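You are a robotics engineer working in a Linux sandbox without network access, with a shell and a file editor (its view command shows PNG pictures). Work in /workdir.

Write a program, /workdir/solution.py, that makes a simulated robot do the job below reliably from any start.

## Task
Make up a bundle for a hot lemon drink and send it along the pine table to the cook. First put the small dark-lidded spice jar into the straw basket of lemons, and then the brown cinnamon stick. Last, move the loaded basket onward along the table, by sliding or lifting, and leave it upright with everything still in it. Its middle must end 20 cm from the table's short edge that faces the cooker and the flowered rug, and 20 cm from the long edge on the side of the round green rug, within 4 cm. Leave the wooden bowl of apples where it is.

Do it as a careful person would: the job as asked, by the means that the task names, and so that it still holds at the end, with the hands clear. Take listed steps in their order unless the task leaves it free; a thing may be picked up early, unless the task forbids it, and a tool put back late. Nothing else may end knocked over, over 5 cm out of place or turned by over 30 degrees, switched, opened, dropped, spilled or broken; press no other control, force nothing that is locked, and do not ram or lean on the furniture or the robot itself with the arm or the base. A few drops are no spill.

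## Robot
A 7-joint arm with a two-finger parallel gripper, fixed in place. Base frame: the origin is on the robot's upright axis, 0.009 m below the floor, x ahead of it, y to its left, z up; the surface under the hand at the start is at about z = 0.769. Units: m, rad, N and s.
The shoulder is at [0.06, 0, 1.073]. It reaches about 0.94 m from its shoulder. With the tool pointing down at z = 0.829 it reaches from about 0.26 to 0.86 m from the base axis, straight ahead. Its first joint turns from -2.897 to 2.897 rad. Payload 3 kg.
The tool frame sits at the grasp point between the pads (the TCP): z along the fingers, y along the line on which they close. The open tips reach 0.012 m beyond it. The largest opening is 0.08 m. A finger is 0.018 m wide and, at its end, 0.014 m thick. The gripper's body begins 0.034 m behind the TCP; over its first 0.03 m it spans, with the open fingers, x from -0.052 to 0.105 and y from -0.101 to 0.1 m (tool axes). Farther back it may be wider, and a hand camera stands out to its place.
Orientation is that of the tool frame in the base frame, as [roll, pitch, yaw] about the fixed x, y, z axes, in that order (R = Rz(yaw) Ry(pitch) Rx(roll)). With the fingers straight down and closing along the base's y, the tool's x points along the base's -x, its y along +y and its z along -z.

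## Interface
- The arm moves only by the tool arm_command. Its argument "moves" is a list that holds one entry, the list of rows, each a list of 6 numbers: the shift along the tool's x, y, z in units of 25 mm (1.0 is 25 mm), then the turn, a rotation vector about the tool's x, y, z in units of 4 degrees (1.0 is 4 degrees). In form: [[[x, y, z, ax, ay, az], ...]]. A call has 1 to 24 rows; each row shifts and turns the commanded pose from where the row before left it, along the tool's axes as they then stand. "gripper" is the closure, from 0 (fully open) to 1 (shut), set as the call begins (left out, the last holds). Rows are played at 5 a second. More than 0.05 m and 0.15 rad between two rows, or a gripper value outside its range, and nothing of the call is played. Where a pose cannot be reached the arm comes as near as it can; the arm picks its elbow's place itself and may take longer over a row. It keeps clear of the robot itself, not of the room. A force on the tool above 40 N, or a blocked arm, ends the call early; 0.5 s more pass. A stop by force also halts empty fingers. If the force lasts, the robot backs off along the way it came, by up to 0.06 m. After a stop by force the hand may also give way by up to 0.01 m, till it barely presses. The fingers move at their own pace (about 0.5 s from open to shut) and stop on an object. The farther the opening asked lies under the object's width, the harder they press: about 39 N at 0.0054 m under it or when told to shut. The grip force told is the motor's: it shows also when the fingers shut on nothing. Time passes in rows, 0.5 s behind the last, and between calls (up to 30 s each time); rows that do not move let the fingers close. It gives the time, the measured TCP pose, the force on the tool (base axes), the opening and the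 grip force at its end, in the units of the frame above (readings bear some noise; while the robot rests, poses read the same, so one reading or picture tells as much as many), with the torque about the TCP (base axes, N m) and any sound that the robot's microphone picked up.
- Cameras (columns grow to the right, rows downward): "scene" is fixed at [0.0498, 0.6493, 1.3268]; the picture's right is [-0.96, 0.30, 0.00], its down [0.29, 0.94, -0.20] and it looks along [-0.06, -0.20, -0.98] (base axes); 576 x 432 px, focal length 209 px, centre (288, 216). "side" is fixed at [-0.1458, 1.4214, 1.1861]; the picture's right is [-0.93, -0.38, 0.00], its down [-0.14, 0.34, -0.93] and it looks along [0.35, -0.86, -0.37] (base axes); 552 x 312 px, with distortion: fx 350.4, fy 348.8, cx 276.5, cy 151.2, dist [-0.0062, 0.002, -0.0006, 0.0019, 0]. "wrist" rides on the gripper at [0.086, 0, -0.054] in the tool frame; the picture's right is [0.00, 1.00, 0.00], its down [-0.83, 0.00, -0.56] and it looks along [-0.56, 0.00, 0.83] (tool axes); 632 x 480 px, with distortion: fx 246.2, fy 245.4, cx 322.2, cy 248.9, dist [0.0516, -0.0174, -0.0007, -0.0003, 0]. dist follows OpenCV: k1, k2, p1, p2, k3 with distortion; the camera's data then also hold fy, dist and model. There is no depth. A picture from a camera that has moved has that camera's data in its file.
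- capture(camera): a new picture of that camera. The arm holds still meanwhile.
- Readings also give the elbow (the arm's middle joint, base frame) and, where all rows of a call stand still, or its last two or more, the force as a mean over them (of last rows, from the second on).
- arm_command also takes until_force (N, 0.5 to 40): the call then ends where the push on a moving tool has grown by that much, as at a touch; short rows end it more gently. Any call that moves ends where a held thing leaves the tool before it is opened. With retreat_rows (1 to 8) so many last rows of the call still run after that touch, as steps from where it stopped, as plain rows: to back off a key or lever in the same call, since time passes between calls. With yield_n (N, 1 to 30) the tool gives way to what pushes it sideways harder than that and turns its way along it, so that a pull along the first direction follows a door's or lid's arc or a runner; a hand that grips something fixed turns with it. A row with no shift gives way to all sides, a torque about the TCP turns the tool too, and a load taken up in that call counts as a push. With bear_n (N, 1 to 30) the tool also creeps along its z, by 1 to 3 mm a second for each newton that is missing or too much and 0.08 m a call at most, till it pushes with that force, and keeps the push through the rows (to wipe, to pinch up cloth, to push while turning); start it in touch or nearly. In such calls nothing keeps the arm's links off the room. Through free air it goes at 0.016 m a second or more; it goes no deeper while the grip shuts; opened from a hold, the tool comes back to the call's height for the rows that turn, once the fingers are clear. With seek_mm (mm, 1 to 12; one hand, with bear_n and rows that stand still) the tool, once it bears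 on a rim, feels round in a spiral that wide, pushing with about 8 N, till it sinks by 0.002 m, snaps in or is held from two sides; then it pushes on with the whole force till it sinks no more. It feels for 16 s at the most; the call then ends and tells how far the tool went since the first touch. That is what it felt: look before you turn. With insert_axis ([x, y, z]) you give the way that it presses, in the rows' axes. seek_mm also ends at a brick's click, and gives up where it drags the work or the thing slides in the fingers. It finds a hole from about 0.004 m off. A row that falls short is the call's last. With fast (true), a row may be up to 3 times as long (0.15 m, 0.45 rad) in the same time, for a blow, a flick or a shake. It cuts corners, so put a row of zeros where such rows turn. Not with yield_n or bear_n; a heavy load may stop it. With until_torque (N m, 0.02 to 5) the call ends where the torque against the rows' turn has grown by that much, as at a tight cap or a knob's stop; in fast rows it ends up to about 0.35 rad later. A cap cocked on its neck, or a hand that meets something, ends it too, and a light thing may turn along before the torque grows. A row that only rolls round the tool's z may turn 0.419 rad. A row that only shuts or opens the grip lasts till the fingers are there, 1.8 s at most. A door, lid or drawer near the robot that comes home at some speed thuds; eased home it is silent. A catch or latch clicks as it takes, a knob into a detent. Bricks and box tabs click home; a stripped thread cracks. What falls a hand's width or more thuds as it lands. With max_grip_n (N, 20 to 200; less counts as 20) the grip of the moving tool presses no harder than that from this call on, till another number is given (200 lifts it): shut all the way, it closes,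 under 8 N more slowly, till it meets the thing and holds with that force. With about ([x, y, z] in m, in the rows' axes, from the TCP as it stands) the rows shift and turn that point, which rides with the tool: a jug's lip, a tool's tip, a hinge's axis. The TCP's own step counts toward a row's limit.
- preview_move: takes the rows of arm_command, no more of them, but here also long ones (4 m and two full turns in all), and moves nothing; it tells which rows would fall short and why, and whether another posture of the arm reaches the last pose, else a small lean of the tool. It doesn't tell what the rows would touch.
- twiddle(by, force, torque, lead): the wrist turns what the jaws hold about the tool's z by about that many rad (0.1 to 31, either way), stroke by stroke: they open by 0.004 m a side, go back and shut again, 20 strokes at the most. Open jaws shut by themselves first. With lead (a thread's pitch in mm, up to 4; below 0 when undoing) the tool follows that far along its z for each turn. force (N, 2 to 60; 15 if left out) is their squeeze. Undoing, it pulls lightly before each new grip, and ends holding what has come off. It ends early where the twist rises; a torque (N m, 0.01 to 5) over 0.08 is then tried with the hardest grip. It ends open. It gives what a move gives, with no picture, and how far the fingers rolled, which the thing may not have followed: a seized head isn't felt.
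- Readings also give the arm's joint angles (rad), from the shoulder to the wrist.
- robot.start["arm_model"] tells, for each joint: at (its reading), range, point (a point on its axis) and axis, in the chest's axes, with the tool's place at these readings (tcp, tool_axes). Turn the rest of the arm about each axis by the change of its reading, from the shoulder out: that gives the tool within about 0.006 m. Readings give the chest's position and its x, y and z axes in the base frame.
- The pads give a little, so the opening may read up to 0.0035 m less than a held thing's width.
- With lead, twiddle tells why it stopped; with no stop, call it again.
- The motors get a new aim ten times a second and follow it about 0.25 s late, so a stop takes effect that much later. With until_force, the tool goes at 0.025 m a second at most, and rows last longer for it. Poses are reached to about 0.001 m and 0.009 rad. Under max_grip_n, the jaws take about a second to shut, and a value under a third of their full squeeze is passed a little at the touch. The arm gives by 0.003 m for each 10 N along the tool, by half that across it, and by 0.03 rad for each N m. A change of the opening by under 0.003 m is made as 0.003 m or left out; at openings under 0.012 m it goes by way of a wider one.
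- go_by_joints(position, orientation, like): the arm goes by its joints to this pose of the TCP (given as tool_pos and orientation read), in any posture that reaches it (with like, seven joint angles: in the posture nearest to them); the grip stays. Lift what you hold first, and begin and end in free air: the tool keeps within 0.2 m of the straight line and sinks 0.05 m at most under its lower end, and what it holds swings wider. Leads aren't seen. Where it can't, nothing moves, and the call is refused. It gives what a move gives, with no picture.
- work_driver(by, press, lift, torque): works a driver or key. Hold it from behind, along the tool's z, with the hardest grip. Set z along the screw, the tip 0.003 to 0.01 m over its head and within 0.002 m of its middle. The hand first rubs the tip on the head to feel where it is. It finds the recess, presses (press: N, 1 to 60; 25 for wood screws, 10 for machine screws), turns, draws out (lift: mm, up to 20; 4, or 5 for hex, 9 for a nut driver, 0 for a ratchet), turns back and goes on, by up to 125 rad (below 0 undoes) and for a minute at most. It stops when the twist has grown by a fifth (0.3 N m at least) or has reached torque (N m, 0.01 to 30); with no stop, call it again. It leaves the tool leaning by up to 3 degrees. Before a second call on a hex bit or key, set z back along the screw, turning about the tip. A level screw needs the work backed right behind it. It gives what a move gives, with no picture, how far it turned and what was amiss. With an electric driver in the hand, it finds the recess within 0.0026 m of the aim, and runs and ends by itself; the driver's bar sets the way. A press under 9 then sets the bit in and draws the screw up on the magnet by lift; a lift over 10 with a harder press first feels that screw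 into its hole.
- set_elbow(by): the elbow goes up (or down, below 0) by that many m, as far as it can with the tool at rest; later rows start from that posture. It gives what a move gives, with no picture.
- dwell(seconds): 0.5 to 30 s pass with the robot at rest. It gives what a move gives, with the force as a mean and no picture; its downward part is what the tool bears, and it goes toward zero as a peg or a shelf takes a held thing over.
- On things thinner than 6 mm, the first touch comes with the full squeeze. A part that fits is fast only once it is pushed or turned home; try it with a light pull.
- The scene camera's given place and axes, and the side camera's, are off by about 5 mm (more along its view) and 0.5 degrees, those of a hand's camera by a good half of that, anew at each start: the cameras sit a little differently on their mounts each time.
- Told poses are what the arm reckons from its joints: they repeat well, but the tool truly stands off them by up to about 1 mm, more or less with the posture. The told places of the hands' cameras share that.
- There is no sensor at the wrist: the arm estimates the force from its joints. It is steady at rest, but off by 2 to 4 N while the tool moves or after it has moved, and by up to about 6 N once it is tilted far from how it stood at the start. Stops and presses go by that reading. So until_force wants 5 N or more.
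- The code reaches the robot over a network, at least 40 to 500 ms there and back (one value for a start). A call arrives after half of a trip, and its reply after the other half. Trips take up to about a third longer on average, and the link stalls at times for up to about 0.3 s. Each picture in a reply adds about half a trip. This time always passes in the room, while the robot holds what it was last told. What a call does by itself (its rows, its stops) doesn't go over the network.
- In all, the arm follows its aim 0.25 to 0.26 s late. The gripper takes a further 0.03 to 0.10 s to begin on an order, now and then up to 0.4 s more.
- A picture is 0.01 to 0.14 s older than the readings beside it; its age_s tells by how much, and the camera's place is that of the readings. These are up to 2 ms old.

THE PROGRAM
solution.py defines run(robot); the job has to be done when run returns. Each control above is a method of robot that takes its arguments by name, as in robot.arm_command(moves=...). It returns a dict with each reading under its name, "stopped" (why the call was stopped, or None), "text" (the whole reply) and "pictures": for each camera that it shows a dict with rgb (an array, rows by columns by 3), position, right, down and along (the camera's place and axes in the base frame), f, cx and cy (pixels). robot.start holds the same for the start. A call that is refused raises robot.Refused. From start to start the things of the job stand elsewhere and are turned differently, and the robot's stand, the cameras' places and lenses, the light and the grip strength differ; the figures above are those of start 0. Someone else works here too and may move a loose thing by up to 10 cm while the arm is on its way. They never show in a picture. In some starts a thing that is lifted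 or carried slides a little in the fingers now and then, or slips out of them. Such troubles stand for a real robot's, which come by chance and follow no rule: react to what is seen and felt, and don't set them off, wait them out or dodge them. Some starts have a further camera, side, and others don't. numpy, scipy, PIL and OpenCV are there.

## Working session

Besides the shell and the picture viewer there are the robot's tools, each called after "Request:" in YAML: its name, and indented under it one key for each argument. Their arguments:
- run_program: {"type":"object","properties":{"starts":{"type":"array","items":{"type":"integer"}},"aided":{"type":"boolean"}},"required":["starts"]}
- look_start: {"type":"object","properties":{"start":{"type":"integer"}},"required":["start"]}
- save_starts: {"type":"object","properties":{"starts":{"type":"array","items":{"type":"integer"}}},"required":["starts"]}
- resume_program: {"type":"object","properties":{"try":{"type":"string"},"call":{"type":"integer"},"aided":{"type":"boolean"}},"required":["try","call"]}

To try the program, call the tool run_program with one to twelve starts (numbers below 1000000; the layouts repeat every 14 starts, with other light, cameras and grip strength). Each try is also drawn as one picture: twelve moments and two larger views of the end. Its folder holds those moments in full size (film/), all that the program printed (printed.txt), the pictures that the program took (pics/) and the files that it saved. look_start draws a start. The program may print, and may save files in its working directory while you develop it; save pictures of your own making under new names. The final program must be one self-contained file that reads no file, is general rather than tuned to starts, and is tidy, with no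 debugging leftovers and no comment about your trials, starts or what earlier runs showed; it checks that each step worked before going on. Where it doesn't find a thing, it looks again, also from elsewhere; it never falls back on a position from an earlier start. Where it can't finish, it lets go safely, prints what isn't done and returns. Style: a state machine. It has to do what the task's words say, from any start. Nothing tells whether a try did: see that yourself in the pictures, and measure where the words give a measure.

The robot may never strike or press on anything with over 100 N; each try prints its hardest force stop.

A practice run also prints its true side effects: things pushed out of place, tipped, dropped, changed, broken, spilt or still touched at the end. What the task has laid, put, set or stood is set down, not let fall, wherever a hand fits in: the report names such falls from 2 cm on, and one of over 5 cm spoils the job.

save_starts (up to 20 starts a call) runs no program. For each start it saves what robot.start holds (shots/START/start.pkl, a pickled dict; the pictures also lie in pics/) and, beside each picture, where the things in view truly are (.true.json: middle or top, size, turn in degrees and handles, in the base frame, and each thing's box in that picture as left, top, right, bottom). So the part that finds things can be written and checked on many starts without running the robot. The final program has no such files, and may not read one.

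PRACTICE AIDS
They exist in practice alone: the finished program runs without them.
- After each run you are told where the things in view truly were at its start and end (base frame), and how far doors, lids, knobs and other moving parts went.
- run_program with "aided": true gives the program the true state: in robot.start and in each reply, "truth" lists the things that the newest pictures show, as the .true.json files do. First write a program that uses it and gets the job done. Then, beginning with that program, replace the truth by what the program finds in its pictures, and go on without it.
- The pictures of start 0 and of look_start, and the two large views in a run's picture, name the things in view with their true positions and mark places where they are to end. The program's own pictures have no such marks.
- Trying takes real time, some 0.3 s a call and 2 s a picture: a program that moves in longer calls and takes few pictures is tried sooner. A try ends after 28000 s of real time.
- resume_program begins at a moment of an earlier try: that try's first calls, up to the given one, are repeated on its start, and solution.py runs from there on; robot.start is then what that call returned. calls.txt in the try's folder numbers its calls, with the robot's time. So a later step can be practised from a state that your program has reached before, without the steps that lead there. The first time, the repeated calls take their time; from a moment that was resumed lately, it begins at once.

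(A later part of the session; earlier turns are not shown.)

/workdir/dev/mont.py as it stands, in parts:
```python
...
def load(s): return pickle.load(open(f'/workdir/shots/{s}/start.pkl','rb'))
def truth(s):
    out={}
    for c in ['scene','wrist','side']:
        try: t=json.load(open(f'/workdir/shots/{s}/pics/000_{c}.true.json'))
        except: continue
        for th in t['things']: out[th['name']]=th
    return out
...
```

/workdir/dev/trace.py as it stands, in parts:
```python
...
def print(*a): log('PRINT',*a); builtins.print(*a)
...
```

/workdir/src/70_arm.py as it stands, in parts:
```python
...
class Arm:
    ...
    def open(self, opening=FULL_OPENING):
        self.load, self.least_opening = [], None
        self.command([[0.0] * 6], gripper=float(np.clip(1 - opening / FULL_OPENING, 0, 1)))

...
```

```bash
        vessels = [self.bowl, self.basket]
        spots = rod.centre + 0.07 * CIRCLE
        gaps = [length(spots - each.centre) - each.radius for each in vessels]
        spot = spots[np.min([self.table.margin(spots), *gaps], axis=0).argmax()]
        pose, _ = self.reachable(ranked(drag_poses(rod, heading(spot - rod.centre)), vessels))
        if pose is None:
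            raise Mishap("the hand can't get at the thing")
        self.travel(pose.backed(0.08), 0.0)
        self.arm.feel(pose.shifted(0.008 * UP))
        self.set_down(pose)
        self.arm.follow([self.arm.pose.shifted(at(spot - rod.centre, 0))], GUARDED)
        rod.middle = at(spot, rod.middle[2])

    def let_go(self):
        """Set a carried thing down in an open place, open the fingers and lift the hand clear."""
        if not self.table_felt:
            return
        with contextlib.suppress(Mishap, self.arm.robot.Refused):
            if self.arm.load:
                things = (self.bowl, self.basket, self.jar, self.stick)
                spot = open_spot(self.table, [thing for thing in things if thing])
                hang = max(self.arm.load[0][:, 2].max(), TIP)
                rest = Pose(at(spot, self.table.z + hang), bearing(spot))
                self.carry(rest.shifted(0.04 * UP))
                self.set_down(rest, 0.02)
        with contextlib.suppress(Mishap, self.arm.robot.Refused):
            if self.arm.least_opening:
                self.arm.open(self.arm.opening + 0.016)
            self.arm.follow([self.arm.pose.backed(0.05)], SLOW)


def run(robot):
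    Job(robot).run()
E
sed -i 's/^import itertools/import contextlib\nimport itertools/' src/00_head.py
python - <<'E'
import sys; sys.path.insert(0,'/workdir/dev')
from sub import sub
sub('80_job.py',"        self.table_felt = False\n","        self.table_felt = False\n        self.views = []\n")
E
cat > dev/trace.py <<'E'


# ---- development tracing
import builtins, json, time, traceback
DEBUG=[]; _LOG=[]; _T={}
np.set_printoptions(precision=4,suppress=True,linewidth=220)
def log(*a):
    with open('out.txt','a') as f: builtins.print(*a,file=f)
def print(*a): log('PRINT',*a); builtins.print(*a)
def _s(x):
    if isinstance(x,Rod): return 'Rod(%s h%.0f t%.0f L%.3f)'%(x.middle,np.degrees(heading(x.axis)),np.degrees(x.tilt),x.span)
    if isinstance(x,Dish): return 'Dish(%s r%.3f)'%(x.centre,x.radius)
    if isinstance(x,Pose): return 'Pose(%s y%.0f tw%.0f l%.0f)'%(x.position,np.degrees(x.yaw),np.degrees(x.twist),np.degrees(length(x.lean)))
    if isinstance(x,(list,tuple)): return '['+', '.join(_s(y) for y in x[:6])+']'
    if isinstance(x,(float,np.floating)): return '%.4g'%x
    return str(x)
def _trace(f,name):
    def g(*a,**k):
        DEBUG.clear(); t=time.process_time(); r=f(*a,**k); log('   ',name,_s(r),_s(DEBUG) if DEBUG else '','%.1fs'%(time.process_time()-t)); return r
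    return g
for _n in 'find_mount find_table find_goal find_bowl find_basket find_jar find_stick jar_stays stick_stays plan_jar plan_stick open_spot'.split(): globals()[_n]=_trace(globals()[_n],_n)
for _c,_n in ((Job,'reachable'),(Job,'set_down'),(Arm,'reaches')): setattr(_c,_n,_trace(getattr(_c,_n),_n))
_step=Job.step
def _st(self,state):
    log('STATE',state.name,self.arm.reading['time_s']); return _step(self,state)
Job.step=_st
class _Spy:
    def __init__(s,r): s.r=r; s.start=r.start; s.Refused=r.Refused; s.last=r.start; s.n=0
    def arm_command(s,**k):
        r=s.last=s.r.arm_command(**k); s.n+=1
        log('      #%d'%s.n,len(k['moves'][0]),{a:b for a,b in k.items() if a!='moves'} or '',_s(Pose.from_reading(r)),'F',r['force'],'o',r['opening'],r['grasp_force'],r['stopped'] or '',r.get('sound') or ''); return r
    def preview_move(s,**k):
        s.n+=1; r=s.r.preview_move(**k)
        if 'every row' not in r['text']: log('      preview',r['text'][:300].replace('\n',' '))
        return r
    def capture(s,**k):
        r=s.r.capture(**k); s.n+=1; seen=r.get('truth') or []
        _LOG.append(dict(label=str(len(_LOG)),truth=seen,seen=seen,opening=s.last['opening'],p=s.last['tool_pos'],o=s.last['orientation'])); json.dump(_LOG,open('log.json','w'))
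        log('      #%d PIC'%s.n,len(_LOG)-1,[(t['name'][:4],t['centre'],t['yaw'],t['tilt']) for t in seen if t['name'][:4] in('clov','stra','cinn')] or ''); return r
_run=run
def run(robot):
    try: _run(_Spy(robot))
    except Exception: log(traceback.format_exc()); raise
E
python - <<'E'
import sys; sys.path.insert(0,'/workdir/dev')
from sub import sub
sub('30_table.py',",green,flowered,masked_blur(pattern / np.maximum(count, 1), seen, 5)))","))")
E
cat > dev/build.sh <<'E'
#!/bin/bash
cd /workdir
if [ "$1" = final ]; then cat src/*.py | grep -v 'DEBUG\.append' > solution.py; else cat src/*.py dev/trace.py $@ > solution.py; fi
python -c "import ast;exec(open('solution.py').read())" && wc -l solution.py
E
chmod +x dev/build.sh; dev/build.sh
```

```text
1529 solution.py
```

Request:
run_program:
  starts: [0,2,8]
  aided: true

```text
start 0: the program ran to its end; ended at 295 s after 216 calls; force stops 0; side effects: none; picture: runs/006_start0/film.png
truly, at the start (base frame, m): cloves jar middle [0.349, 0.284, 0.812], turned 106.0 degrees; straw basket middle [0.554, 0.555, 0.796], turned 45.0 degrees; cinnamon quill middle [0.038, 0.572, 0.775], turned -116.0 degrees; pine table top [0.25, 0.489, 0.769], turned 45.0 degrees; red apple middle [0.29, 0.714, 0.836], turned -175.0 degrees; red apple middle [0.376, 0.683, 0.838], turned -45.0 degrees; teak fruit bowl middle [0.341, 0.718, 0.813], turned 45.0 degrees
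truly, at the end (base frame, m): cloves jar middle [0.041, 0.678, 0.817], turned 101.0 degrees; straw basket middle [0.045, 0.677, 0.796], turned 42.0 degrees; cinnamon quill middle [0.007, 0.633, 0.78], turned 171.0 degrees; pine table top [0.25, 0.489, 0.769], turned 45.0 degrees; red apple middle [0.376, 0.683, 0.838], turned -45.0 degrees; red apple middle [0.29, 0.714, 0.836], turned -175.0 degrees; lemon middle [0.064, 0.614, 0.801], turned -18.0 degrees; lemon middle [0.111, 0.667, 0.803], turned 45.0 degrees; teak fruit bowl middle [0.341, 0.718, 0.813], turned 45.0 degrees; red apple middle [0.362, 0.763, 0.836], turned 65.0 degrees; lemon middle [0.076, 0.737, 0.801], turned 117.0 degrees; lemon middle [-0.024, 0.662, 0.801], turned -117.0 degrees; lemon middle [-0.002, 0.725, 0.802], turned -170.0 degrees
SLIDE_BASKET: the arm fell short of its aim.
TAKE_STOCK: the arm fell short of its aim.
TAKE_STOCK: the arm fell short of its aim.
TAKE_STOCK: the arm fell short of its aim.
TAKE_STOCK: the arm fell short of its aim.
TAKE_STOCK: the arm fell short of its aim.
TAKE_STOCK: the arm fell short of its aim.
TAKE_STOCK: the arm fell short of its aim.
TAKE_STOCK: the arm fell short of its aim.
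TAKE_STOCK: the arm fell short of its aim.
TAKE_STOCK: the arm fell short of its aim.
TAKE_STOCK: the arm fell short of its aim.
TAKE_STOCK: the arm fell short of its aim.
TAKE_STOCK: the arm fell short of its aim.
TAKE_STOCK: the arm fell short of its aim.
TAKE_STOCK: the arm fell short of its aim.
TAKE_STOCK: the arm fell short of its aim.
TAKE_STOCK: the arm fell short of its aim.
TAKE_STOCK: the arm fell short of its aim.
TAKE_STOCK: the arm fell short of its aim.
TAKE_STOCK: the arm fell short of its aim.
TAKE_STOCK: the arm fell short of its aim.
TAKE_STOCK: the arm fell short of its aim.
TAKE_STOCK: the arm fell short of its aim.
TAKE_STOCK: the arm fell short of its aim.
TAKE_STOCK: the arm fell short of its aim.
TAKE_STOCK: the arm fell short of its aim.
Stopped, as TAKE_STOCK was tried too often. Not done: moving the basket to the cook.

start 2: the program ran to its end; ended at 207 s after 139 calls; force stops 0; side effects: none; picture: runs/006_start2/film.png
truly, at the start (base frame, m): cloves jar middle [0.419, 0.454, 0.809], turned -102.0 degrees; straw basket middle [0.576, 0.577, 0.792], turned 49.0 degrees; cinnamon quill middle [0.369, 0.324, 0.772], turned -15.0 degrees; pine table top [0.278, 0.489, 0.766], turned 49.0 degrees; lemon middle [0.593, 0.515, 0.797], turned -20.0 degrees; lemon middle [0.521, 0.542, 0.796], turned -92.0 degrees; lemon middle [0.642, 0.574, 0.799], turned 52.0 degrees; lemon middle [0.526, 0.617, 0.798], turned -164.0 degrees
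truly, at the end (base frame, m): cloves jar middle [0.004, 0.766, 0.813], turned -133.0 degrees; straw basket middle [-0.003, 0.766, 0.792], turned 42.0 degrees; cinnamon quill middle [-0.043, 0.726, 0.777], turned -24.0 degrees; pine table top [0.278, 0.489, 0.766], turned 49.0 degrees; lemon middle [-0.07, 0.753, 0.796], turned -131.0 degrees; lemon middle [-0.054, 0.812, 0.798], turned -167.0 degrees; lemon middle [0.011, 0.704, 0.797], turned -22.0 degrees; lemon middle [0.023, 0.826, 0.797], turned 121.0 degrees; lemon middle [0.06, 0.756, 0.799], turned 49.0 degrees; red apple middle [0.302, 0.717, 0.833], turned -171.0 degrees; teak fruit bowl middle [0.352, 0.725, 0.81], turned 49.0 degrees; red apple middle [0.37, 0.771, 0.833], turned 69.0 degrees
The jar and the stick are in the basket, which stands 1.4 cm from the cook's place.

start 8: the program ran to its end; ended at 278 s after 166 calls; force stops 0; side effects: fruit bowl was pushed out of place; picture: runs/006_start8/film.png
truly, at the start (base frame, m): cloves jar middle [0.351, -0.285, 0.802], turned -174.0 degrees; straw basket middle [0.462, -0.58, 0.784], turned -45.0 degrees; cinnamon quill middle [0.206, -0.243, 0.766], turned -36.0 degrees; pine table top [0.397, -0.276, 0.76], turned -45.0 degrees
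truly, at the end (base frame, m): cloves jar middle [0.702, -0.024, 0.807], turned 155.0 degrees; straw basket middle [0.696, -0.018, 0.784], turned -64.0 degrees; cinnamon quill middle [0.677, 0.032, 0.77], turned -125.0 degrees; pine table top [0.397, -0.276, 0.76], turned -45.0 degrees; lemon middle [0.711, 0.048, 0.789], turned 113.0 degrees; lemon middle [0.635, -0.017, 0.79], turned -134.0 degrees; lemon middle [0.755, 0.013, 0.79], turned 75.0 degrees; lemon middle [0.683, -0.073, 0.792], turned -52.0 degrees; lemon middle [0.759, -0.046, 0.79], turned 24.0 degrees; red apple middle [0.696, -0.333, 0.826], turned 64.0 degrees; teak fruit bowl middle [0.674, -0.379, 0.804], turned -76.0 degrees; red apple middle [0.626, -0.391, 0.828], turned -166.0 degrees
SLIDE_BASKET: the arm fell short of its aim.
The jar and the stick are in the basket, which stands 1.1 cm from the cook's place.
```

```bash
cd /workdir && wc -l src/*; grep -n -A32 -m1 'STATE SLIDE' runs/006_start0/out.txt | cut -c1-170; echo; grep -A62 -m1 'STATE SLIDE' runs/006_start8/out.txt | cut -c1-200
```

```text
   69 src/00_head.py
   66 src/10_geometry.py
   56 src/12_bodies.py
   89 src/15_hand.py
  163 src/20_view.py
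  159 src/30_table.py
   62 src/40_jar.py
   87 src/45_basket.py
  104 src/50_stick.py
  156 src/60_plans.py
  103 src/70_arm.py
  372 src/80_job.py
 1486 total
220:STATE SLIDE_BASKET 207.7
221-      #147 6  Pose([0.3851 0.6555 1.1301] y69 tw-40 l0) F [-0.8, 0.4, -1.6] o 0.0798 0.1  
222-      #148 PIC 48 [('clov', [0.549, 0.554, 0.817], 104.0, 0), ('stra', [0.552, 0.553, 0.796], 45.0, 0), ('cinn', [0.516, 0.507, 0.78], 174.0, 0)]
223-      #149 3  Pose([0.2651 0.7024 1.1285] y69 tw-50 l0) F [-0.3, -0.6, -0.4] o 0.0798 0.2  
224-      #150 PIC 49 [('clov', [0.549, 0.554, 0.817], 104.0, 0), ('stra', [0.552, 0.553, 0.796], 45.0, 0), ('cinn', [0.516, 0.507, 0.78], 174.0, 0)]
225-    find_bowl Dish([0.3394 0.716 ] r0.139) [0.658] 0.1s
226-    reaches True  0.0s
227-      #152 1 {'gripper': 0.65} Pose([0.2644 0.7025 1.129 ] y69 tw-50 l0) F [0.3, 0.7, -0.5] o 0.0301 0.0  
228-      #153 16  Pose([0.4873 0.4336 0.8703] y150 tw59 l18) F [-0.4, 0.5, -1.9] o 0.0271 0.2  
229-      #154 PIC 50 [('clov', [0.549, 0.554, 0.817], 104.0, 0), ('stra', [0.552, 0.553, 0.796], 45.0, 0), ('cinn', [0.516, 0.507, 0.78], 174.0, 0)]
230-    find_basket Dish([0.5484 0.5534] r0.122) [0.4273] 0.2s
231-      #155 12 {'until_force': 7} Pose([0.494  0.4505 0.8137] y150 tw59 l18) F [-0.9, 0.6, -0.9] o 0.0271 0.1  
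232-      #156 2 {'gripper': 1.0, 'max_grip_n': 200} Pose([0.4939 0.4505 0.8145] y150 tw59 l17) F [-0.1, 2.1, 1.5] o 0.0088 39.4  
233-      #157 24  Pose([0.2397 0.3429 0.8144] y150 tw42 l18) F [3.3, -0.4, 5.2] o 0.0086 39.3  
234-      #158 24  Pose([0.0195 0.5174 0.8143] y150 tw10 l18) F [1.6, -1.9, 3.5] o 0.0086 39.0  
235-      #159 17  Pose([-0.015   0.5815  0.8144] y150 tw7 l18) F [0.8, -1.9, 3.4] o 0.0086 39.5  
236-PRINT SLIDE_BASKET: the arm fell short of its aim.
237-      #160 1 {'gripper': 0.6925} Pose([-0.0166  0.5814  0.8143] y150 tw8 l18) F [-0.3, -1.0, -1.1] o 0.0247 0.1  
238-      #161 4  Pose([-0.0197  0.5721  0.8412] y150 tw7 l20) F [-0.3, 0.3, -1.4] o 0.0247 0.0  
239-STATE TAKE_STOCK 241.4
240-      #162 4  Pose([-0.0189  0.5706  0.8506] y150 tw7 l20) F [-0.3, 0.4, -1.5] o 0.0247 0.0  
241-PRINT TAKE_STOCK: the arm fell short of its aim.
242-      #163 4  Pose([-0.0222  0.5614  0.8729] y150 tw6 l21) F [-0.8, -0.7, -2.0] o 0.0247 0.1  
243-STATE TAKE_STOCK 243.6
244-      #164 3  Pose([-0.0222  0.5602  0.8811] y150 tw7 l22) F [-0.3, -0.2, -2.4] o 0.0247 0.0  
245-PRINT TAKE_STOCK: the arm fell short of its aim.
246-      #165 4  Pose([-0.024   0.5527  0.8969] y150 tw6 l22) F [-0.9, 0.4, -1.7] o 0.0247 0.0  
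247-STATE TAKE_STOCK 245.6
248-      #166 2  Pose([-0.0242  0.552   0.9043] y150 tw6 l22) F [-0.4, -0.1, -2.1] o 0.0247 0.1  
249-PRINT TAKE_STOCK: the arm fell short of its aim.
250-      #167 4  Pose([-0.026   0.5434  0.9196] y150 tw6 l23) F [-0.4, 0.8, -1.4] o 0.0247 0.1  
251-STATE TAKE_STOCK 247.6
252-      #168 1  Pose([-0.0252  0.5424  0.9286] y150 tw6 l23) F [-0.4, 0.0, -2.5] o 0.0247 0.1  

STATE SLIDE_BASKET 175.9
      #107 6  Pose([ 0.5563 -0.3958  1.1201] y-32 tw-39 l0) F [-0.5, -1.1, 2.8] o 0.0798 0.1  
      #108 PIC 30 [('clov', [0.464, -0.587, 0.807], 174.0, 0), ('stra', [0.462, -0.579, 0.784], -45.0, 0), ('cinn', [0.426, -0.541, 0.77], -111.0, 0)]
      #109 3  Pose([ 0.6276 -0.2891  1.1197] y-33 tw-51 l0) F [-0.5, 1.0, 3.6] o 0.0798 0.1  
      #110 PIC 31 [('clov', [0.464, -0.587, 0.807], 174.0, 0), ('stra', [0.462, -0.579, 0.784], -45.0, 0), ('cinn', [0.426, -0.541, 0.77], -111.0, 0)]
    find_bowl Dish([ 0.6234 -0.3647] r0.139) [0.73] 0.1s
    reaches True  0.0s
      #112 1 {'gripper': 0.65} Pose([ 0.6278 -0.2888  1.1198] y-33 tw-51 l0) F [-0.4, 1.2, 3.4] o 0.0277 0.1  
      #113 16  Pose([ 0.3602 -0.5021  0.8589] y53 tw67 l18) F [-0.5, 2.0, 3.8] o 0.0277 0.1  
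      #114 PIC 32 [('clov', [0.464, -0.587, 0.807], 174.0, 0), ('stra', [0.462, -0.579, 0.784], -45.0, 0), ('cinn', [0.426, -0.541, 0.77], -111.0, 0)]
    find_basket Dish([ 0.4606 -0.576 ] r0.113) [0.4778] 0.2s
      #115 12 {'until_force': 7} Pose([ 0.3742 -0.5128  0.8045] y53 tw66 l18) F [0.7, 1.3, 2.3] o 0.0277 0.0  
      #116 2 {'gripper': 1.0, 'max_grip_n': 200} Pose([ 0.3746 -0.5125  0.8056] y53 tw66 l17) F [1.0, 2.0, 4.3] o 0.008 32.1  
      #117 24  Pose([ 0.2739 -0.2521  0.8054] y52 tw57 l18) F [-2.4, -2.1, 8.5] o 0.008 32.2  
      #118 24  Pose([ 0.2819 -0.2239  0.8053] y52 tw52 l18) F [-2.5, -2.1, 6.8] o 0.008 32.2  
      #119 15  Pose([ 0.4393 -0.1297  0.8052] y52 tw26 l18) F [-2.3, 1.3, 3.4] o 0.008 32.2  
PRINT SLIDE_BASKET: the arm fell short of its aim.
      #120 1 {'gripper': 0.7} Pose([ 0.4406 -0.1298  0.8057] y52 tw26 l18) F [-0.4, 1.4, 3.0] o 0.0239 0.0  
      #121 4  Pose([ 0.4275 -0.1205  0.8531] y52 tw26 l18) F [-1.2, 0.5, 3.5] o 0.0239 0.1  
STATE TAKE_STOCK 207.9
      #122 3  Pose([ 0.427  -0.1202  0.9194] y52 tw26 l18) F [-0.1, 0.1, 2.8] o 0.0239 0.1  
      #123 1 {'gripper': 0.0} Pose([ 0.4271 -0.1205  0.9194] y52 tw26 l18) F [-0.2, 0.1, 2.7] o 0.0798 0.0  
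      #124 17  Pose([ 0.4186 -0.583   0.9586] y-55 tw-42 l0) F [0.0, 0.8, 2.9] o 0.0798 0.1  
      #125 PIC 33 [('clov', [0.516, -0.22, 0.807], 160.0, 0), ('stra', [0.514, -0.212, 0.784], -57.0, 0), ('cinn', [0.487, -0.166, 0.77], -121.0, 0)]
      #126 2  Pose([ 0.4778 -0.5417  0.9593] y-55 tw-48 l0) F [-0.6, 1.1, 4.1] o 0.0798 0.2  
      #127 PIC 34 [('clov', [0.516, -0.22, 0.807], 160.0, 0), ('stra', [0.514, -0.212, 0.784], -57.0, 0), ('cinn', [0.487, -0.166, 0.77], -121.0, 0)]
    find_jar None  0.0s
    find_basket None  0.0s
      #128 5  Pose([ 0.387  -0.5862  1.1202] y-55 tw-39 l0) F [-0.1, 0.1, 3.7] o 0.0798 0.1  
      #129 PIC 35 [('clov', [0.516, -0.22, 0.807], 160.0, 0), ('stra', [0.514, -0.212, 0.784], -57.0, 0), ('cinn', [0.487, -0.166, 0.77], -121.0, 0)]
      #130 3  Pose([ 0.4914 -0.5125  1.1192] y-55 tw-50 l0) F [-0.5, 0.8, 3.1] o 0.0798 0.0  
      #131 PIC 36 [('clov', [0.516, -0.22, 0.807], 160.0, 0), ('stra', [0.514, -0.212, 0.784], -57.0, 0), ('cinn', [0.487, -0.166, 0.77], -121.0, 0)]
    find_jar None  0.0s
    find_basket None  0.0s
      #132 5  Pose([ 0.5412 -0.5882  0.9601] y-48 tw-42 l0) F [-1.0, 2.2, 2.8] o 0.0798 0.1  
      #133 PIC 37 [('clov', [0.516, -0.22, 0.807], 160.0, 0), ('stra', [0.514, -0.212, 0.784], -57.0, 0), ('cinn', [0.487, -0.166, 0.77], -121.0, 0)]
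      #134 2  Pose([ 0.5929 -0.5402  0.9595] y-48 tw-48 l0) F [-0.8, 0.9, 2.1] o 0.0798 0.1  
      #135 PIC 38 [('clov', [0.516, -0.22, 0.807], 160.0, 0), ('stra', [0.514, -0.212, 0.784], -57.0, 0), ('cinn', [0.487, -0.166, 0.77], -121.0, 0)]
    find_jar None  0.0s
    find_basket None  0.0s
      #136 5  Pose([ 0.421  -0.4665  0.96  ] y-49 tw-42 l0) F [0.4, 0.9, 4.1] o 0.0798 0.0  
      #137 PIC 39 [('clov', [0.516, -0.22, 0.807], 160.0, 0), ('stra', [0.514, -0.212, 0.784], -57.0, 0), ('cinn', [0.487, -0.166, 0.77], -121.0, 0)]
      #138 2  Pose([ 0.4738 -0.42    0.96  ] y-49 tw-49 l0) F [-0.2, 0.3, 3.9] o 0.0798 0.1  
      #139 PIC 40 [('clov', [0.516, -0.22, 0.807], 160.0, 0), ('stra', [0.514, -0.212, 0.784], -57.0, 0), ('cinn', [0.487, -0.166, 0.77], -121.0, 0)]
    find_jar None  0.0s
    find_basket Dish([ 0.5094 -0.2184] r0.106) [0.4165] 0.2s
      #140 4  Pose([ 0.4742 -0.2415  0.9586] y-26 tw-40 l1) F [-1.0, 2.7, 4.0] o 0.0798 0.1  
      #141 PIC 41 [('clov', [0.516, -0.22, 0.807], 160.0, 0), ('stra', [0.514, -0.212, 0.784], -57.0, 0), ('cinn', [0.487, -0.166, 0.77], -121.0, 0)]
      #142 2  Pose([ 0.5077 -0.1781  0.9604] y-26 tw-49 l0) F [0.7, 2.0, 4.0] o 0.0798 0.0  
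      #143 PIC 42 [('clov', [0.516, -0.22, 0.807], 160.0, 0), ('stra', [0.514, -0.212, 0.784], -57.0, 0), ('cinn', [0.487, -0.166, 0.77], -121.0, 0)]
    find_jar Rod([ 0.5135 -0.218   0.8054] h0 t0 L0.085)  0.0s
    find_basket Dish([ 0.5076 -0.2091] r0.112) [0.9178] 0.2s
    find_jar Rod([ 0.5135 -0.218   0.8054] h0 t0 L0.085)  0.0s
    find_stick Rod([ 0.4869 -0.1651  0.7676] h150 t90 L0.076) [[0.2202, 0.6194], [0.2135, 0.6308]] 0.5s
STATE SLIDE_BASKET 236.3
      #144 7  Pose([ 0.5579 -0.4002  1.1188] y-33 tw-39 l0) F [-0.1, 0.5, 3.1] o 0.0798 0.0  
      #145 PIC 43 [('clov', [0.516, -0.22, 0.807], 160.0, 0), ('stra', [0.514, -0.212, 0.784], -57.0, 0), ('cinn', [0.487, -0.166, 0.77], -121.0, 0)]
      #146 3  Pose([ 0.629  -0.291   1.1195] y-33 tw-51 l0) F [-0.7, 0.3, 3.3] o 0.0798 0.0  
      #147 PIC 44 [('clov', [0.516, -0.22, 0.807], 160.0, 0), ('stra', [0.514, -0.212, 0.784], -57.0, 0), ('cinn', [0.487, -0.166, 0.77], -121.0, 0)]
    find_bowl Dish([ 0.6702 -0.3744] r0.138) [0.6926] 0.1s
      #148 3  Pose([ 0.6063 -0.4097  1.1198] y-32 tw-40 l0) F [-1.0, 1.2, 3.1] o 0.0798 0.0  
      #149 PIC 45 [('clov', [0.516, -0.22, 0.807], 160.0, 0), ('stra', [0.514, -0.212, 0.784], -57.0, 0), ('cinn', [0.487, -0.166, 0.77], -121.0, 0)]
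      #150 3  Pose([ 0.6715 -0.3015  1.1197] y-31 tw-50 l0) F [-0.1, 1.5, 3.0] o 0.0798 0.0  
```

View /workdir/runs/006_start8/film.png

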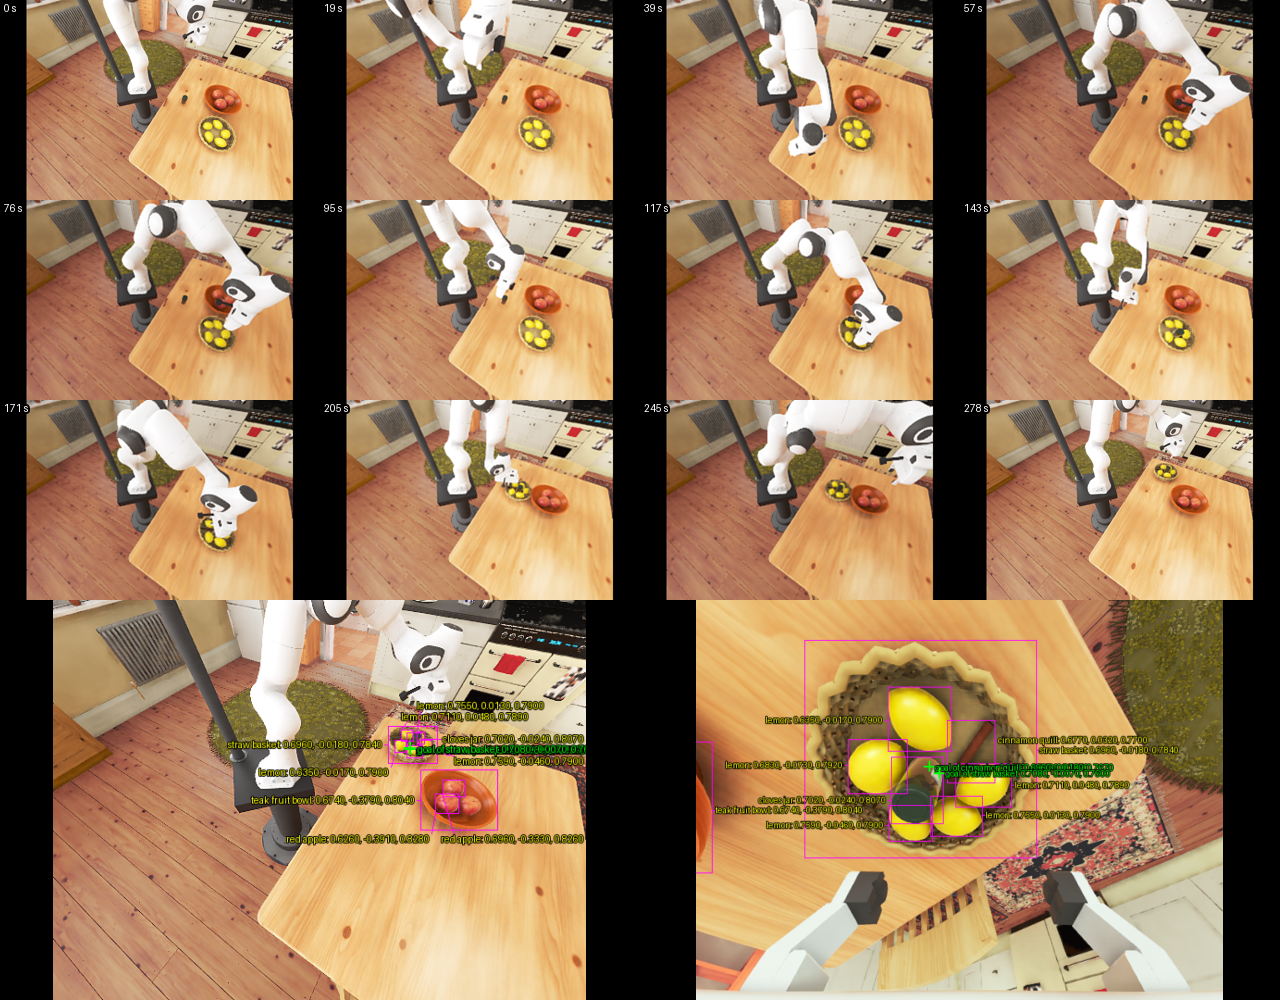

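```bash
cd /workdir && sed -n '115,121p' runs/006_start8/calls.txt | cut -c1-300; cp -r runs/006_start* data/ ; cat > solution.py <<'E'
def run(robot):
    print(robot.start['text'])
    print([k for k in robot.start])
    if 'arm_model' in robot.start: print(robot.start['arm_model'])
E
python -c "
import pickle;d=pickle.load(open('shots/0/start.pkl','rb'));print(d['arm_model'])"
```

```text
115 192.7 s arm_command
116 194.1 s arm_command
117 199.7 s arm_command
118 201.2 s arm_command
119 205.1 s arm_command
120 206.3 s arm_command
121 207.9 s arm_command
{'at': [1.16501, -0.15202, 0.34715, 2.20557, 0.05847, 1.07966, 1.48074], 'range': [[-2.86234, 2.86234], [-1.72788, 1.72788], [-2.86234, 2.86234], [0.10472, 3.03687], [-2.86234, 2.86234], [-0.57596, 3.12414], [-3.64774, 2.07694]], 'point': [[0.06, 0.0, 0.0], [0.06, 0.0, 0.0], [0.0411, -0.044, 0.3124], [0.0456, 0.0376, 0.3241], [0.0747, 0.4139, 0.2157], [0.0747, 0.4139, 0.2157], [0.0826, 0.5016, 0.1087]], 'axis': [[0.0, 0.0, 1.0], [-0.9188, 0.3948, 0.0], [-0.0598, -0.1392, 0.9885], [-0.9967, 0.0622, -0.0516], [0.0792, 0.8784, -0.4714], [-0.996, 0.0898, 0.0], [0.0, 0.0002, -1.0]], 'slides': [False, False, False, False, False, False, False], 'tcp': [0.0826, 0.5016, 0.0087], 'tool_axes': [[-1.0, -0.0001, 0.0], [-0.0001, 1.0, 0.0002], [0.0, 0.0002, -1.0]]}
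```

Request:
resume_program:
  try: "006_start8"
  call: 118
  aided: true

```text
start 8: the program ran to its end; ended at 201 s after 0 calls; force stops 0; side effects: lemon basket is still touched; picture: runs/007_start8/film.png
truly, at the start (base frame, m): cloves jar middle [0.351, -0.285, 0.802], turned -174.0 degrees; straw basket middle [0.462, -0.58, 0.784], turned -45.0 degrees; cinnamon quill middle [0.206, -0.243, 0.766], turned -36.0 degrees; pine table top [0.397, -0.276, 0.76], turned -45.0 degrees
truly, at the end (base frame, m): cloves jar middle [0.358, -0.314, 0.807], turned 160.0 degrees; straw basket middle [0.356, -0.306, 0.784], turned -57.0 degrees; cinnamon quill middle [0.329, -0.261, 0.77], turned -121.0 degrees; pine table top [0.397, -0.276, 0.76], turned -45.0 degrees; lemon middle [0.362, -0.242, 0.789], turned 116.0 degrees; lemon middle [0.295, -0.31, 0.79], turned -127.0 degrees; lemon middle [0.408, -0.275, 0.791], turned 78.0 degrees; lemon middle [0.344, -0.364, 0.792], turned -47.0 degrees; lemon middle [0.416, -0.334, 0.79], turned 28.0 degrees; red apple middle [0.622, -0.317, 0.826], turned 95.0 degrees; red apple middle [0.591, -0.402, 0.828], turned -135.0 degrees; teak fruit bowl middle [0.626, -0.367, 0.804], turned -45.0 degrees; red apple middle [0.671, -0.388, 0.826], turned -25.0 degrees
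time_s: 201.2
tool_pos: [0.2818, -0.2238, 0.8051]
orientation: [-2.829, 0.005, -2.234]
force: [-2.5, -2.1, 6.8]
moment: [0.6, 0.29, -0.03]
opening: 0.008
grasp_force: 32.3
joint angles: [-0.056, 0.346, -0.93, 3.032, -0.738, -0.543, -1.103]
elbow: [0.2091, -0.0752, 1.3538]
out of reach, approached as far as the arm can: row 3 (row 3: joint 4, 6 at its end (1 is at the shoulder); short by 0.008 m and 0.0 rad)
joints allow a turn about the tool's z of: [3.142, -2.443]
chest position: [0.0001, 0.0002, 1.073]
chest axes: [[1.0, 0.0, 0.0], [0.0, 1.0, 0.0], [0.0, 0.0, 1.0]]
['stopped', 'text', 'time_s', 'tool_pos', 'orientation', 'force', 'moment', 'opening', 'grasp_force', 'joint angles', 'elbow', 'out of reach, approached as far as the arm can', "joints allow a turn about the tool's z of", 'chest position', 'chest axes', 'truth', 'pictures', 'arm_model']
{'at': [0.13038, -0.21258, 0.00942, 2.36911, 0.00035, 0.98314, 0.13422], 'range': [[-2.86234, 2.86234], [-1.72788, 1.72788], [-2.86234, 2.86234], [0.10472, 3.03687], [-2.86234, 2.86234], [-0.57596, 3.12414], [-3.64774, 2.07694]], 'point': [[0.06, 0.0, 0.0], [0.06, 0.0, 0.0], [-0.0061, -0.0087, 0.3089], [0.0738, 0.0026, 0.3263], [0.4358, 0.0531, 0.1828], [0.4358, 0.0531, 0.1828], [0.5232, 0.0652, 0.076]], 'axis': [[0.0, 0.0, 1.0], [-0.13, 0.9915, 0.0], [-0.2092, -0.0274, 0.9775], [-0.139, 0.9903, -0.002], [0.8254, 0.1148, -0.5528], [-0.1388, 0.9903, -0.0017], [0.0022, -0.0014, -1.0]], 'slides': [False, False, False, False, False, False, False], 'tcp': [0.5235, 0.0651, -0.024], 'tool_axes': [[-1.0, -0.0051, -0.0022], [-0.0051, 1.0, -0.0014], [0.0022, -0.0014, -1.0]]}
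```

Request:
resume_program:
  try: "006_start0"
  call: 159
  aided: true

```text
start 0: the program ran to its end; ended at 238 s after 0 calls; force stops 0; side effects: lemon basket is still touched; picture: runs/008_start0/film.png
truly, at the start (base frame, m): cloves jar middle [0.349, 0.284, 0.812], turned 106.0 degrees; straw basket middle [0.554, 0.555, 0.796], turned 45.0 degrees; cinnamon quill middle [0.038, 0.572, 0.775], turned -116.0 degrees; pine table top [0.25, 0.489, 0.769], turned 45.0 degrees; red apple middle [0.29, 0.714, 0.836], turned -175.0 degrees; red apple middle [0.376, 0.683, 0.838], turned -45.0 degrees; teak fruit bowl middle [0.341, 0.718, 0.813], turned 45.0 degrees
truly, at the end (base frame, m): cloves jar middle [0.043, 0.679, 0.818], turned 101.0 degrees; straw basket middle [0.046, 0.678, 0.797], turned 42.0 degrees; cinnamon quill middle [0.008, 0.634, 0.781], turned 171.0 degrees; pine table top [0.25, 0.489, 0.769], turned 45.0 degrees; lemon middle [-0.023, 0.663, 0.801], turned -117.0 degrees; lemon middle [0.066, 0.615, 0.802], turned -18.0 degrees; lemon middle [-0.001, 0.726, 0.804], turned -170.0 degrees; lemon middle [0.113, 0.668, 0.805], turned 45.0 degrees; lemon middle [0.078, 0.738, 0.804], turned 117.0 degrees; red apple middle [0.29, 0.714, 0.836], turned -175.0 degrees; teak fruit bowl middle [0.341, 0.718, 0.813], turned 45.0 degrees; red apple middle [0.376, 0.683, 0.838], turned -45.0 degrees; red apple middle [0.362, 0.763, 0.836], turned 65.0 degrees
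time_s: 237.6
tool_pos: [-0.0151, 0.5816, 0.8143]
orientation: [-2.829, 0.004, -0.527]
force: [0.8, -1.9, 3.4]
moment: [-0.65, 0.31, 0.05]
opening: 0.0086
grasp_force: 39.5
joint angles: [1.84, 0.81, -0.031, 1.527, 2.8, -0.606, -3.672]
elbow: [-0.0129, 0.276, 1.2312]
out of reach, approached as far as the arm can: row 7 (row 7: joint 6, 7 at its end (1 is at the shoulder); short by 0.014 m and 0.017 rad)
joints allow a turn about the tool's z of: [5.76, 0.0]
chest position: [-0.0, -0.0001, 1.0729]
chest axes: [[1.0, 0.0, 0.0], [0.0, 1.0, 0.0001], [0.0, -0.0001, 1.0]]
['stopped', 'text', 'time_s', 'tool_pos', 'orientation', 'force', 'moment', 'opening', 'grasp_force', 'joint angles', 'elbow', 'out of reach, approached as far as the arm can', "joints allow a turn about the tool's z of", 'chest position', 'chest axes', 'truth', 'pictures', 'arm_model']
{'at': [1.16501, -0.15202, 0.34715, 2.20557, 0.05847, 1.07966, 1.48074], 'range': [[-2.86234, 2.86234], [-1.72788, 1.72788], [-2.86234, 2.86234], [0.10472, 3.03687], [-2.86234, 2.86234], [-0.57596, 3.12414], [-3.64774, 2.07694]], 'point': [[0.06, 0.0, 0.0], [0.06, 0.0, 0.0], [0.0411, -0.044, 0.3124], [0.0456, 0.0376, 0.3241], [0.0747, 0.4139, 0.2157], [0.0747, 0.4139, 0.2157], [0.0826, 0.5016, 0.1087]], 'axis': [[0.0, 0.0, 1.0], [-0.9188, 0.3948, 0.0], [-0.0598, -0.1392, 0.9885], [-0.9967, 0.0622, -0.0516], [0.0792, 0.8784, -0.4714], [-0.996, 0.0898, 0.0], [0.0, 0.0002, -1.0]], 'slides': [False, False, False, False, False, False, False], 'tcp': [0.0826, 0.5016, 0.0087], 'tool_axes': [[-1.0, -0.0001, 0.0], [-0.0001, 1.0, 0.0002], [0.0, 0.0002, -1.0]]}
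```

```bash
cd /workdir && python - <<'E'
import sys; sys.path.insert(0,'dev')
from mont import *
for s in range(20):
    t=truth(s); a=np.radians(t['pine table']['yaw']); u=np.array([np.cos(a),np.sin(a)]); S=np.array([.06,0])
    print(s,round((np.array(t['pine table']['top'][:2])-S)@u-.171,3),[round(float(np.linalg.norm(t[n]['centre'][:2]-S)),3) if n in t else None for n in('cloves jar','cinnamon quill','straw basket')],end=' | ')
E
echo; grep -v '#' runs/006_start0/out.txt | head -90 | cut -c1-190
```

```text
0 0.309 [0.405, 0.572, 0.743] | 1 0.325 [0.535, 0.506, 0.757] | 2 0.341 [0.579, 0.448, 0.774] | 3 0.315 [0.57, 0.413, 0.749] | 4 0.274 [0.349, 0.413, 0.707] | 5 0.327 [0.566, 0.574, 0.76] | 6 0.233 [0.436, 0.401, 0.667] | 7 0.307 [0.568, 0.592, 0.739] | 8 0.262 [0.407, 0.283, 0.706] | 9 0.231 [0.437, 0.469, 0.664] | 10 0.285 [0.484, 0.415, 0.72] | 11 0.32 [0.627, 0.407, 0.755] | 12 0.254 [0.409, 0.457, 0.688] | 13 0.33 [0.475, 0.562, 0.764] | 14 0.309 [0.405, 0.572, 0.743] | 15 0.325 [0.535, 0.506, 0.757] | 16 0.341 [0.579, 0.448, 0.774] | 17 0.314 [0.57, 0.412, 0.749] | 18 0.274 [0.349, 0.413, 0.707] | 19 0.327 [0.566, 0.574, 0.76] | 
STATE SURVEY 0.0
    find_mount Mount(offset=array([ 0.0002, -0.0001, -0.0005]), gain=array([0.9046, 1.0191, 1.1175], dtype=float32))  0.1s
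    find_table Table(z=np.float64(0.766), angle=np.float64(0.7884357849783221), near=np.float64(0.34922727120015956), ends=[None, np.float64(0.7712185102614916)])  0.7s
    find_table Table(z=np.float64(0.766), angle=np.float64(0.7856893169071864), near=np.float64(0.3483451492382452), ends=[np.float64(-0.43195658432491063), np.float64(0.7732767074082427)]) 
    find_goal [-0.0179  0.7931] [[[0, 0.5068], 1.241]] 0.2s
    find_bowl Dish([0.339  0.7139] r0.142) [0.4012] 0.2s
    find_jar Rod([0.3485 0.2823 0.8114] h0 t0 L0.085)  0.1s
    find_basket Dish([0.5564 0.5541] r0.122) [0.7022] 0.4s
    find_jar Rod([0.3485 0.2823 0.8114] h0 t0 L0.085)  0.1s
    find_stick Rod([0.2191 1.3143 0.772 ] h50 t90 L0.061) [[0.2748, 0.133], [0.5311, 0.1952], [0.4277, 0.1503], [0.3941, 0.1549]] 1.0s
STATE FEEL_TABLE 26.7
    open_spot [0.5569 0.1762]  0.0s
STATE TAKE_STOCK 46.3
    find_jar None  0.0s
    find_basket Dish([0.5552 0.5529] r0.122) [0.7691] 0.2s
    find_jar None  0.0s
    plan_jar [[0.5412 0.5589], -0.02]  0.4s
STATE MAKE_ROOM 53.2
    reaches True  0.0s
    reachable [Pose([0.513  0.4798 0.8025] y60 tw-32 l0), 0]  0.0s
    find_basket Dish([0.5547 0.5548] r0.124) [0.5854] 0.2s
STATE TAKE_STOCK 63.2
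    find_jar None  0.0s
    find_basket Dish([0.5552 0.5529] r0.122) [0.7859] 0.2s
    find_jar None  0.0s
    plan_jar [[0.5492 0.5529], 0.002444]  0.4s
STATE FIND_JAR 68.9
    find_jar Rod([0.348  0.2819 0.813 ] h0 t0 L0.085)  0.0s
STATE TAKE_JAR 74.3
    reaches True  0.0s
    reachable [Pose([0.348  0.2819 0.8365] y44 tw-45 l0), 0.08]  0.0s
    jar_stays False [0.08785] 0.0s
STATE FIND_JAR 76.9
    find_jar Rod([0.2718 0.2705 0.814 ] h0 t0 L0.085)  0.0s
    find_jar Rod([0.2721 0.27   0.813 ] h0 t0 L0.085)  0.0s
STATE TAKE_JAR 84.4
    reaches True  0.0s
    reachable [Pose([0.2721 0.27   0.8365] y52 tw-45 l0), 0.08]  0.0s
    jar_stays True [0.000243] 0.0s
STATE STOW_JAR 91.0
    plan_jar [[0.5492 0.5529], 0.002444]  0.4s
    find_basket Dish([0.5564 0.5557] r0.122) [0.5241] 0.2s
    set_down 0.0002  0.0s
STATE TAKE_STOCK 111.1
    find_jar Rod([0.5492 0.5539 0.8177] h0 t0 L0.085)  0.0s
    find_basket Dish([0.5552 0.5529] r0.122) [0.7924] 0.2s
    find_jar Rod([0.5492 0.5539 0.8177] h0 t0 L0.085)  0.0s
    find_stick None [[0.09346, 0.1303], [0.1765, 0.124]] 0.4s
STATE FIND_STICK 114.8
    find_stick None [[0.206, 0], [0.216, 0]] 0.3s
    find_stick None [[0.1961, 0.1328], [0.2052, 0.006868]] 0.4s
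    find_stick None [[0.2145, 0], [0.2159, 0]] 0.4s
    find_stick None [[0.2095, 0], [0.2127, 0]] 0.4s
    find_stick Rod([0.1039 0.7903 0.7755] h131 t90 L0.084) [[0.2226, 0], [0.2186, 0]] 0.4s
    find_stick Rod([0.1019 0.7896 0.7755] h132 t90 L0.084) [[0.2202, 0], [0.2218, 0]] 0.5s
STATE TAKE_STICK 137.5
    reachable [None, None]  0.0s
    reaches True  0.0s
    reachable [Pose([0.0971 0.789  0.7963] y188 tw56 l23), 0]  0.0s
    set_down -0.006334  0.0s
STATE FIND_STICK 154.6
    find_stick None [[0.2131, 0], [0.204, 0]] 0.4s
    find_stick Rod([0.037  0.573  0.7755] h155 t90 L0.076) [[0.2685, 0], [0.261, 0]] 0.5s
    find_stick Rod([0.0378 0.5706 0.7755] h153 t90 L0.079) [[0.3789, 0], [0.3536, 0]] 0.5s
STATE TAKE_STICK 171.5
    reaches True  0.0s
    reachable [Pose([0.0606 0.5591 0.7835] y153 tw18 l0), 0.036]  0.0s
    stick_stays True [[0.3927 0.4225 0.4464 0.3165 0.3665 0.3803 0.3175 0.3847 0.6368]] 0.0s
    stick_stays True [[   nan    nan    nan    nan    nan    nan 0.6735 0.7172 0.6283]] 0.0s
STATE STOW_STICK 181.5
    plan_stick Pose([0.5132 0.4809 0.7885] y84 tw-8 l0) [-0.002409] 0.3s
    find_basket Dish([0.5549 0.5508] r0.121) [0.5755] 0.2s
    set_down 0.005  0.0s
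STATE TAKE_STOCK 201.9
    find_jar Rod([0.5473 0.5519 0.8181] h0 t0 L0.085)  0.0s
    find_basket Dish([0.5532 0.5509] r0.122) [0.7949] 0.2s
    find_jar Rod([0.5473 0.5519 0.8181] h0 t0 L0.085)  0.0s
    find_stick Rod([0.5147 0.5067 0.7816] h84 t90 L0.071) [[0.08991, 0.4316], [0.1369, 0.4496]] 0.5s
STATE SLIDE_BASKET 207.7
    find_bowl Dish([0.3394 0.716 ] r0.139) [0.658] 0.1s
    reaches True  0.0s
    find_basket Dish([0.5484 0.5534] r0.122) [0.4273] 0.2s
PRINT SLIDE_BASKET: the arm fell short of its aim.
STATE TAKE_STOCK 241.4
PRINT TAKE_STOCK: the arm fell short of its aim.
STATE TAKE_STOCK 243.6
PRINT TAKE_STOCK: the arm fell short of its aim.
STATE TAKE_STOCK 245.6
PRINT TAKE_STOCK: the arm fell short of its aim.
STATE TAKE_STOCK 247.6
```

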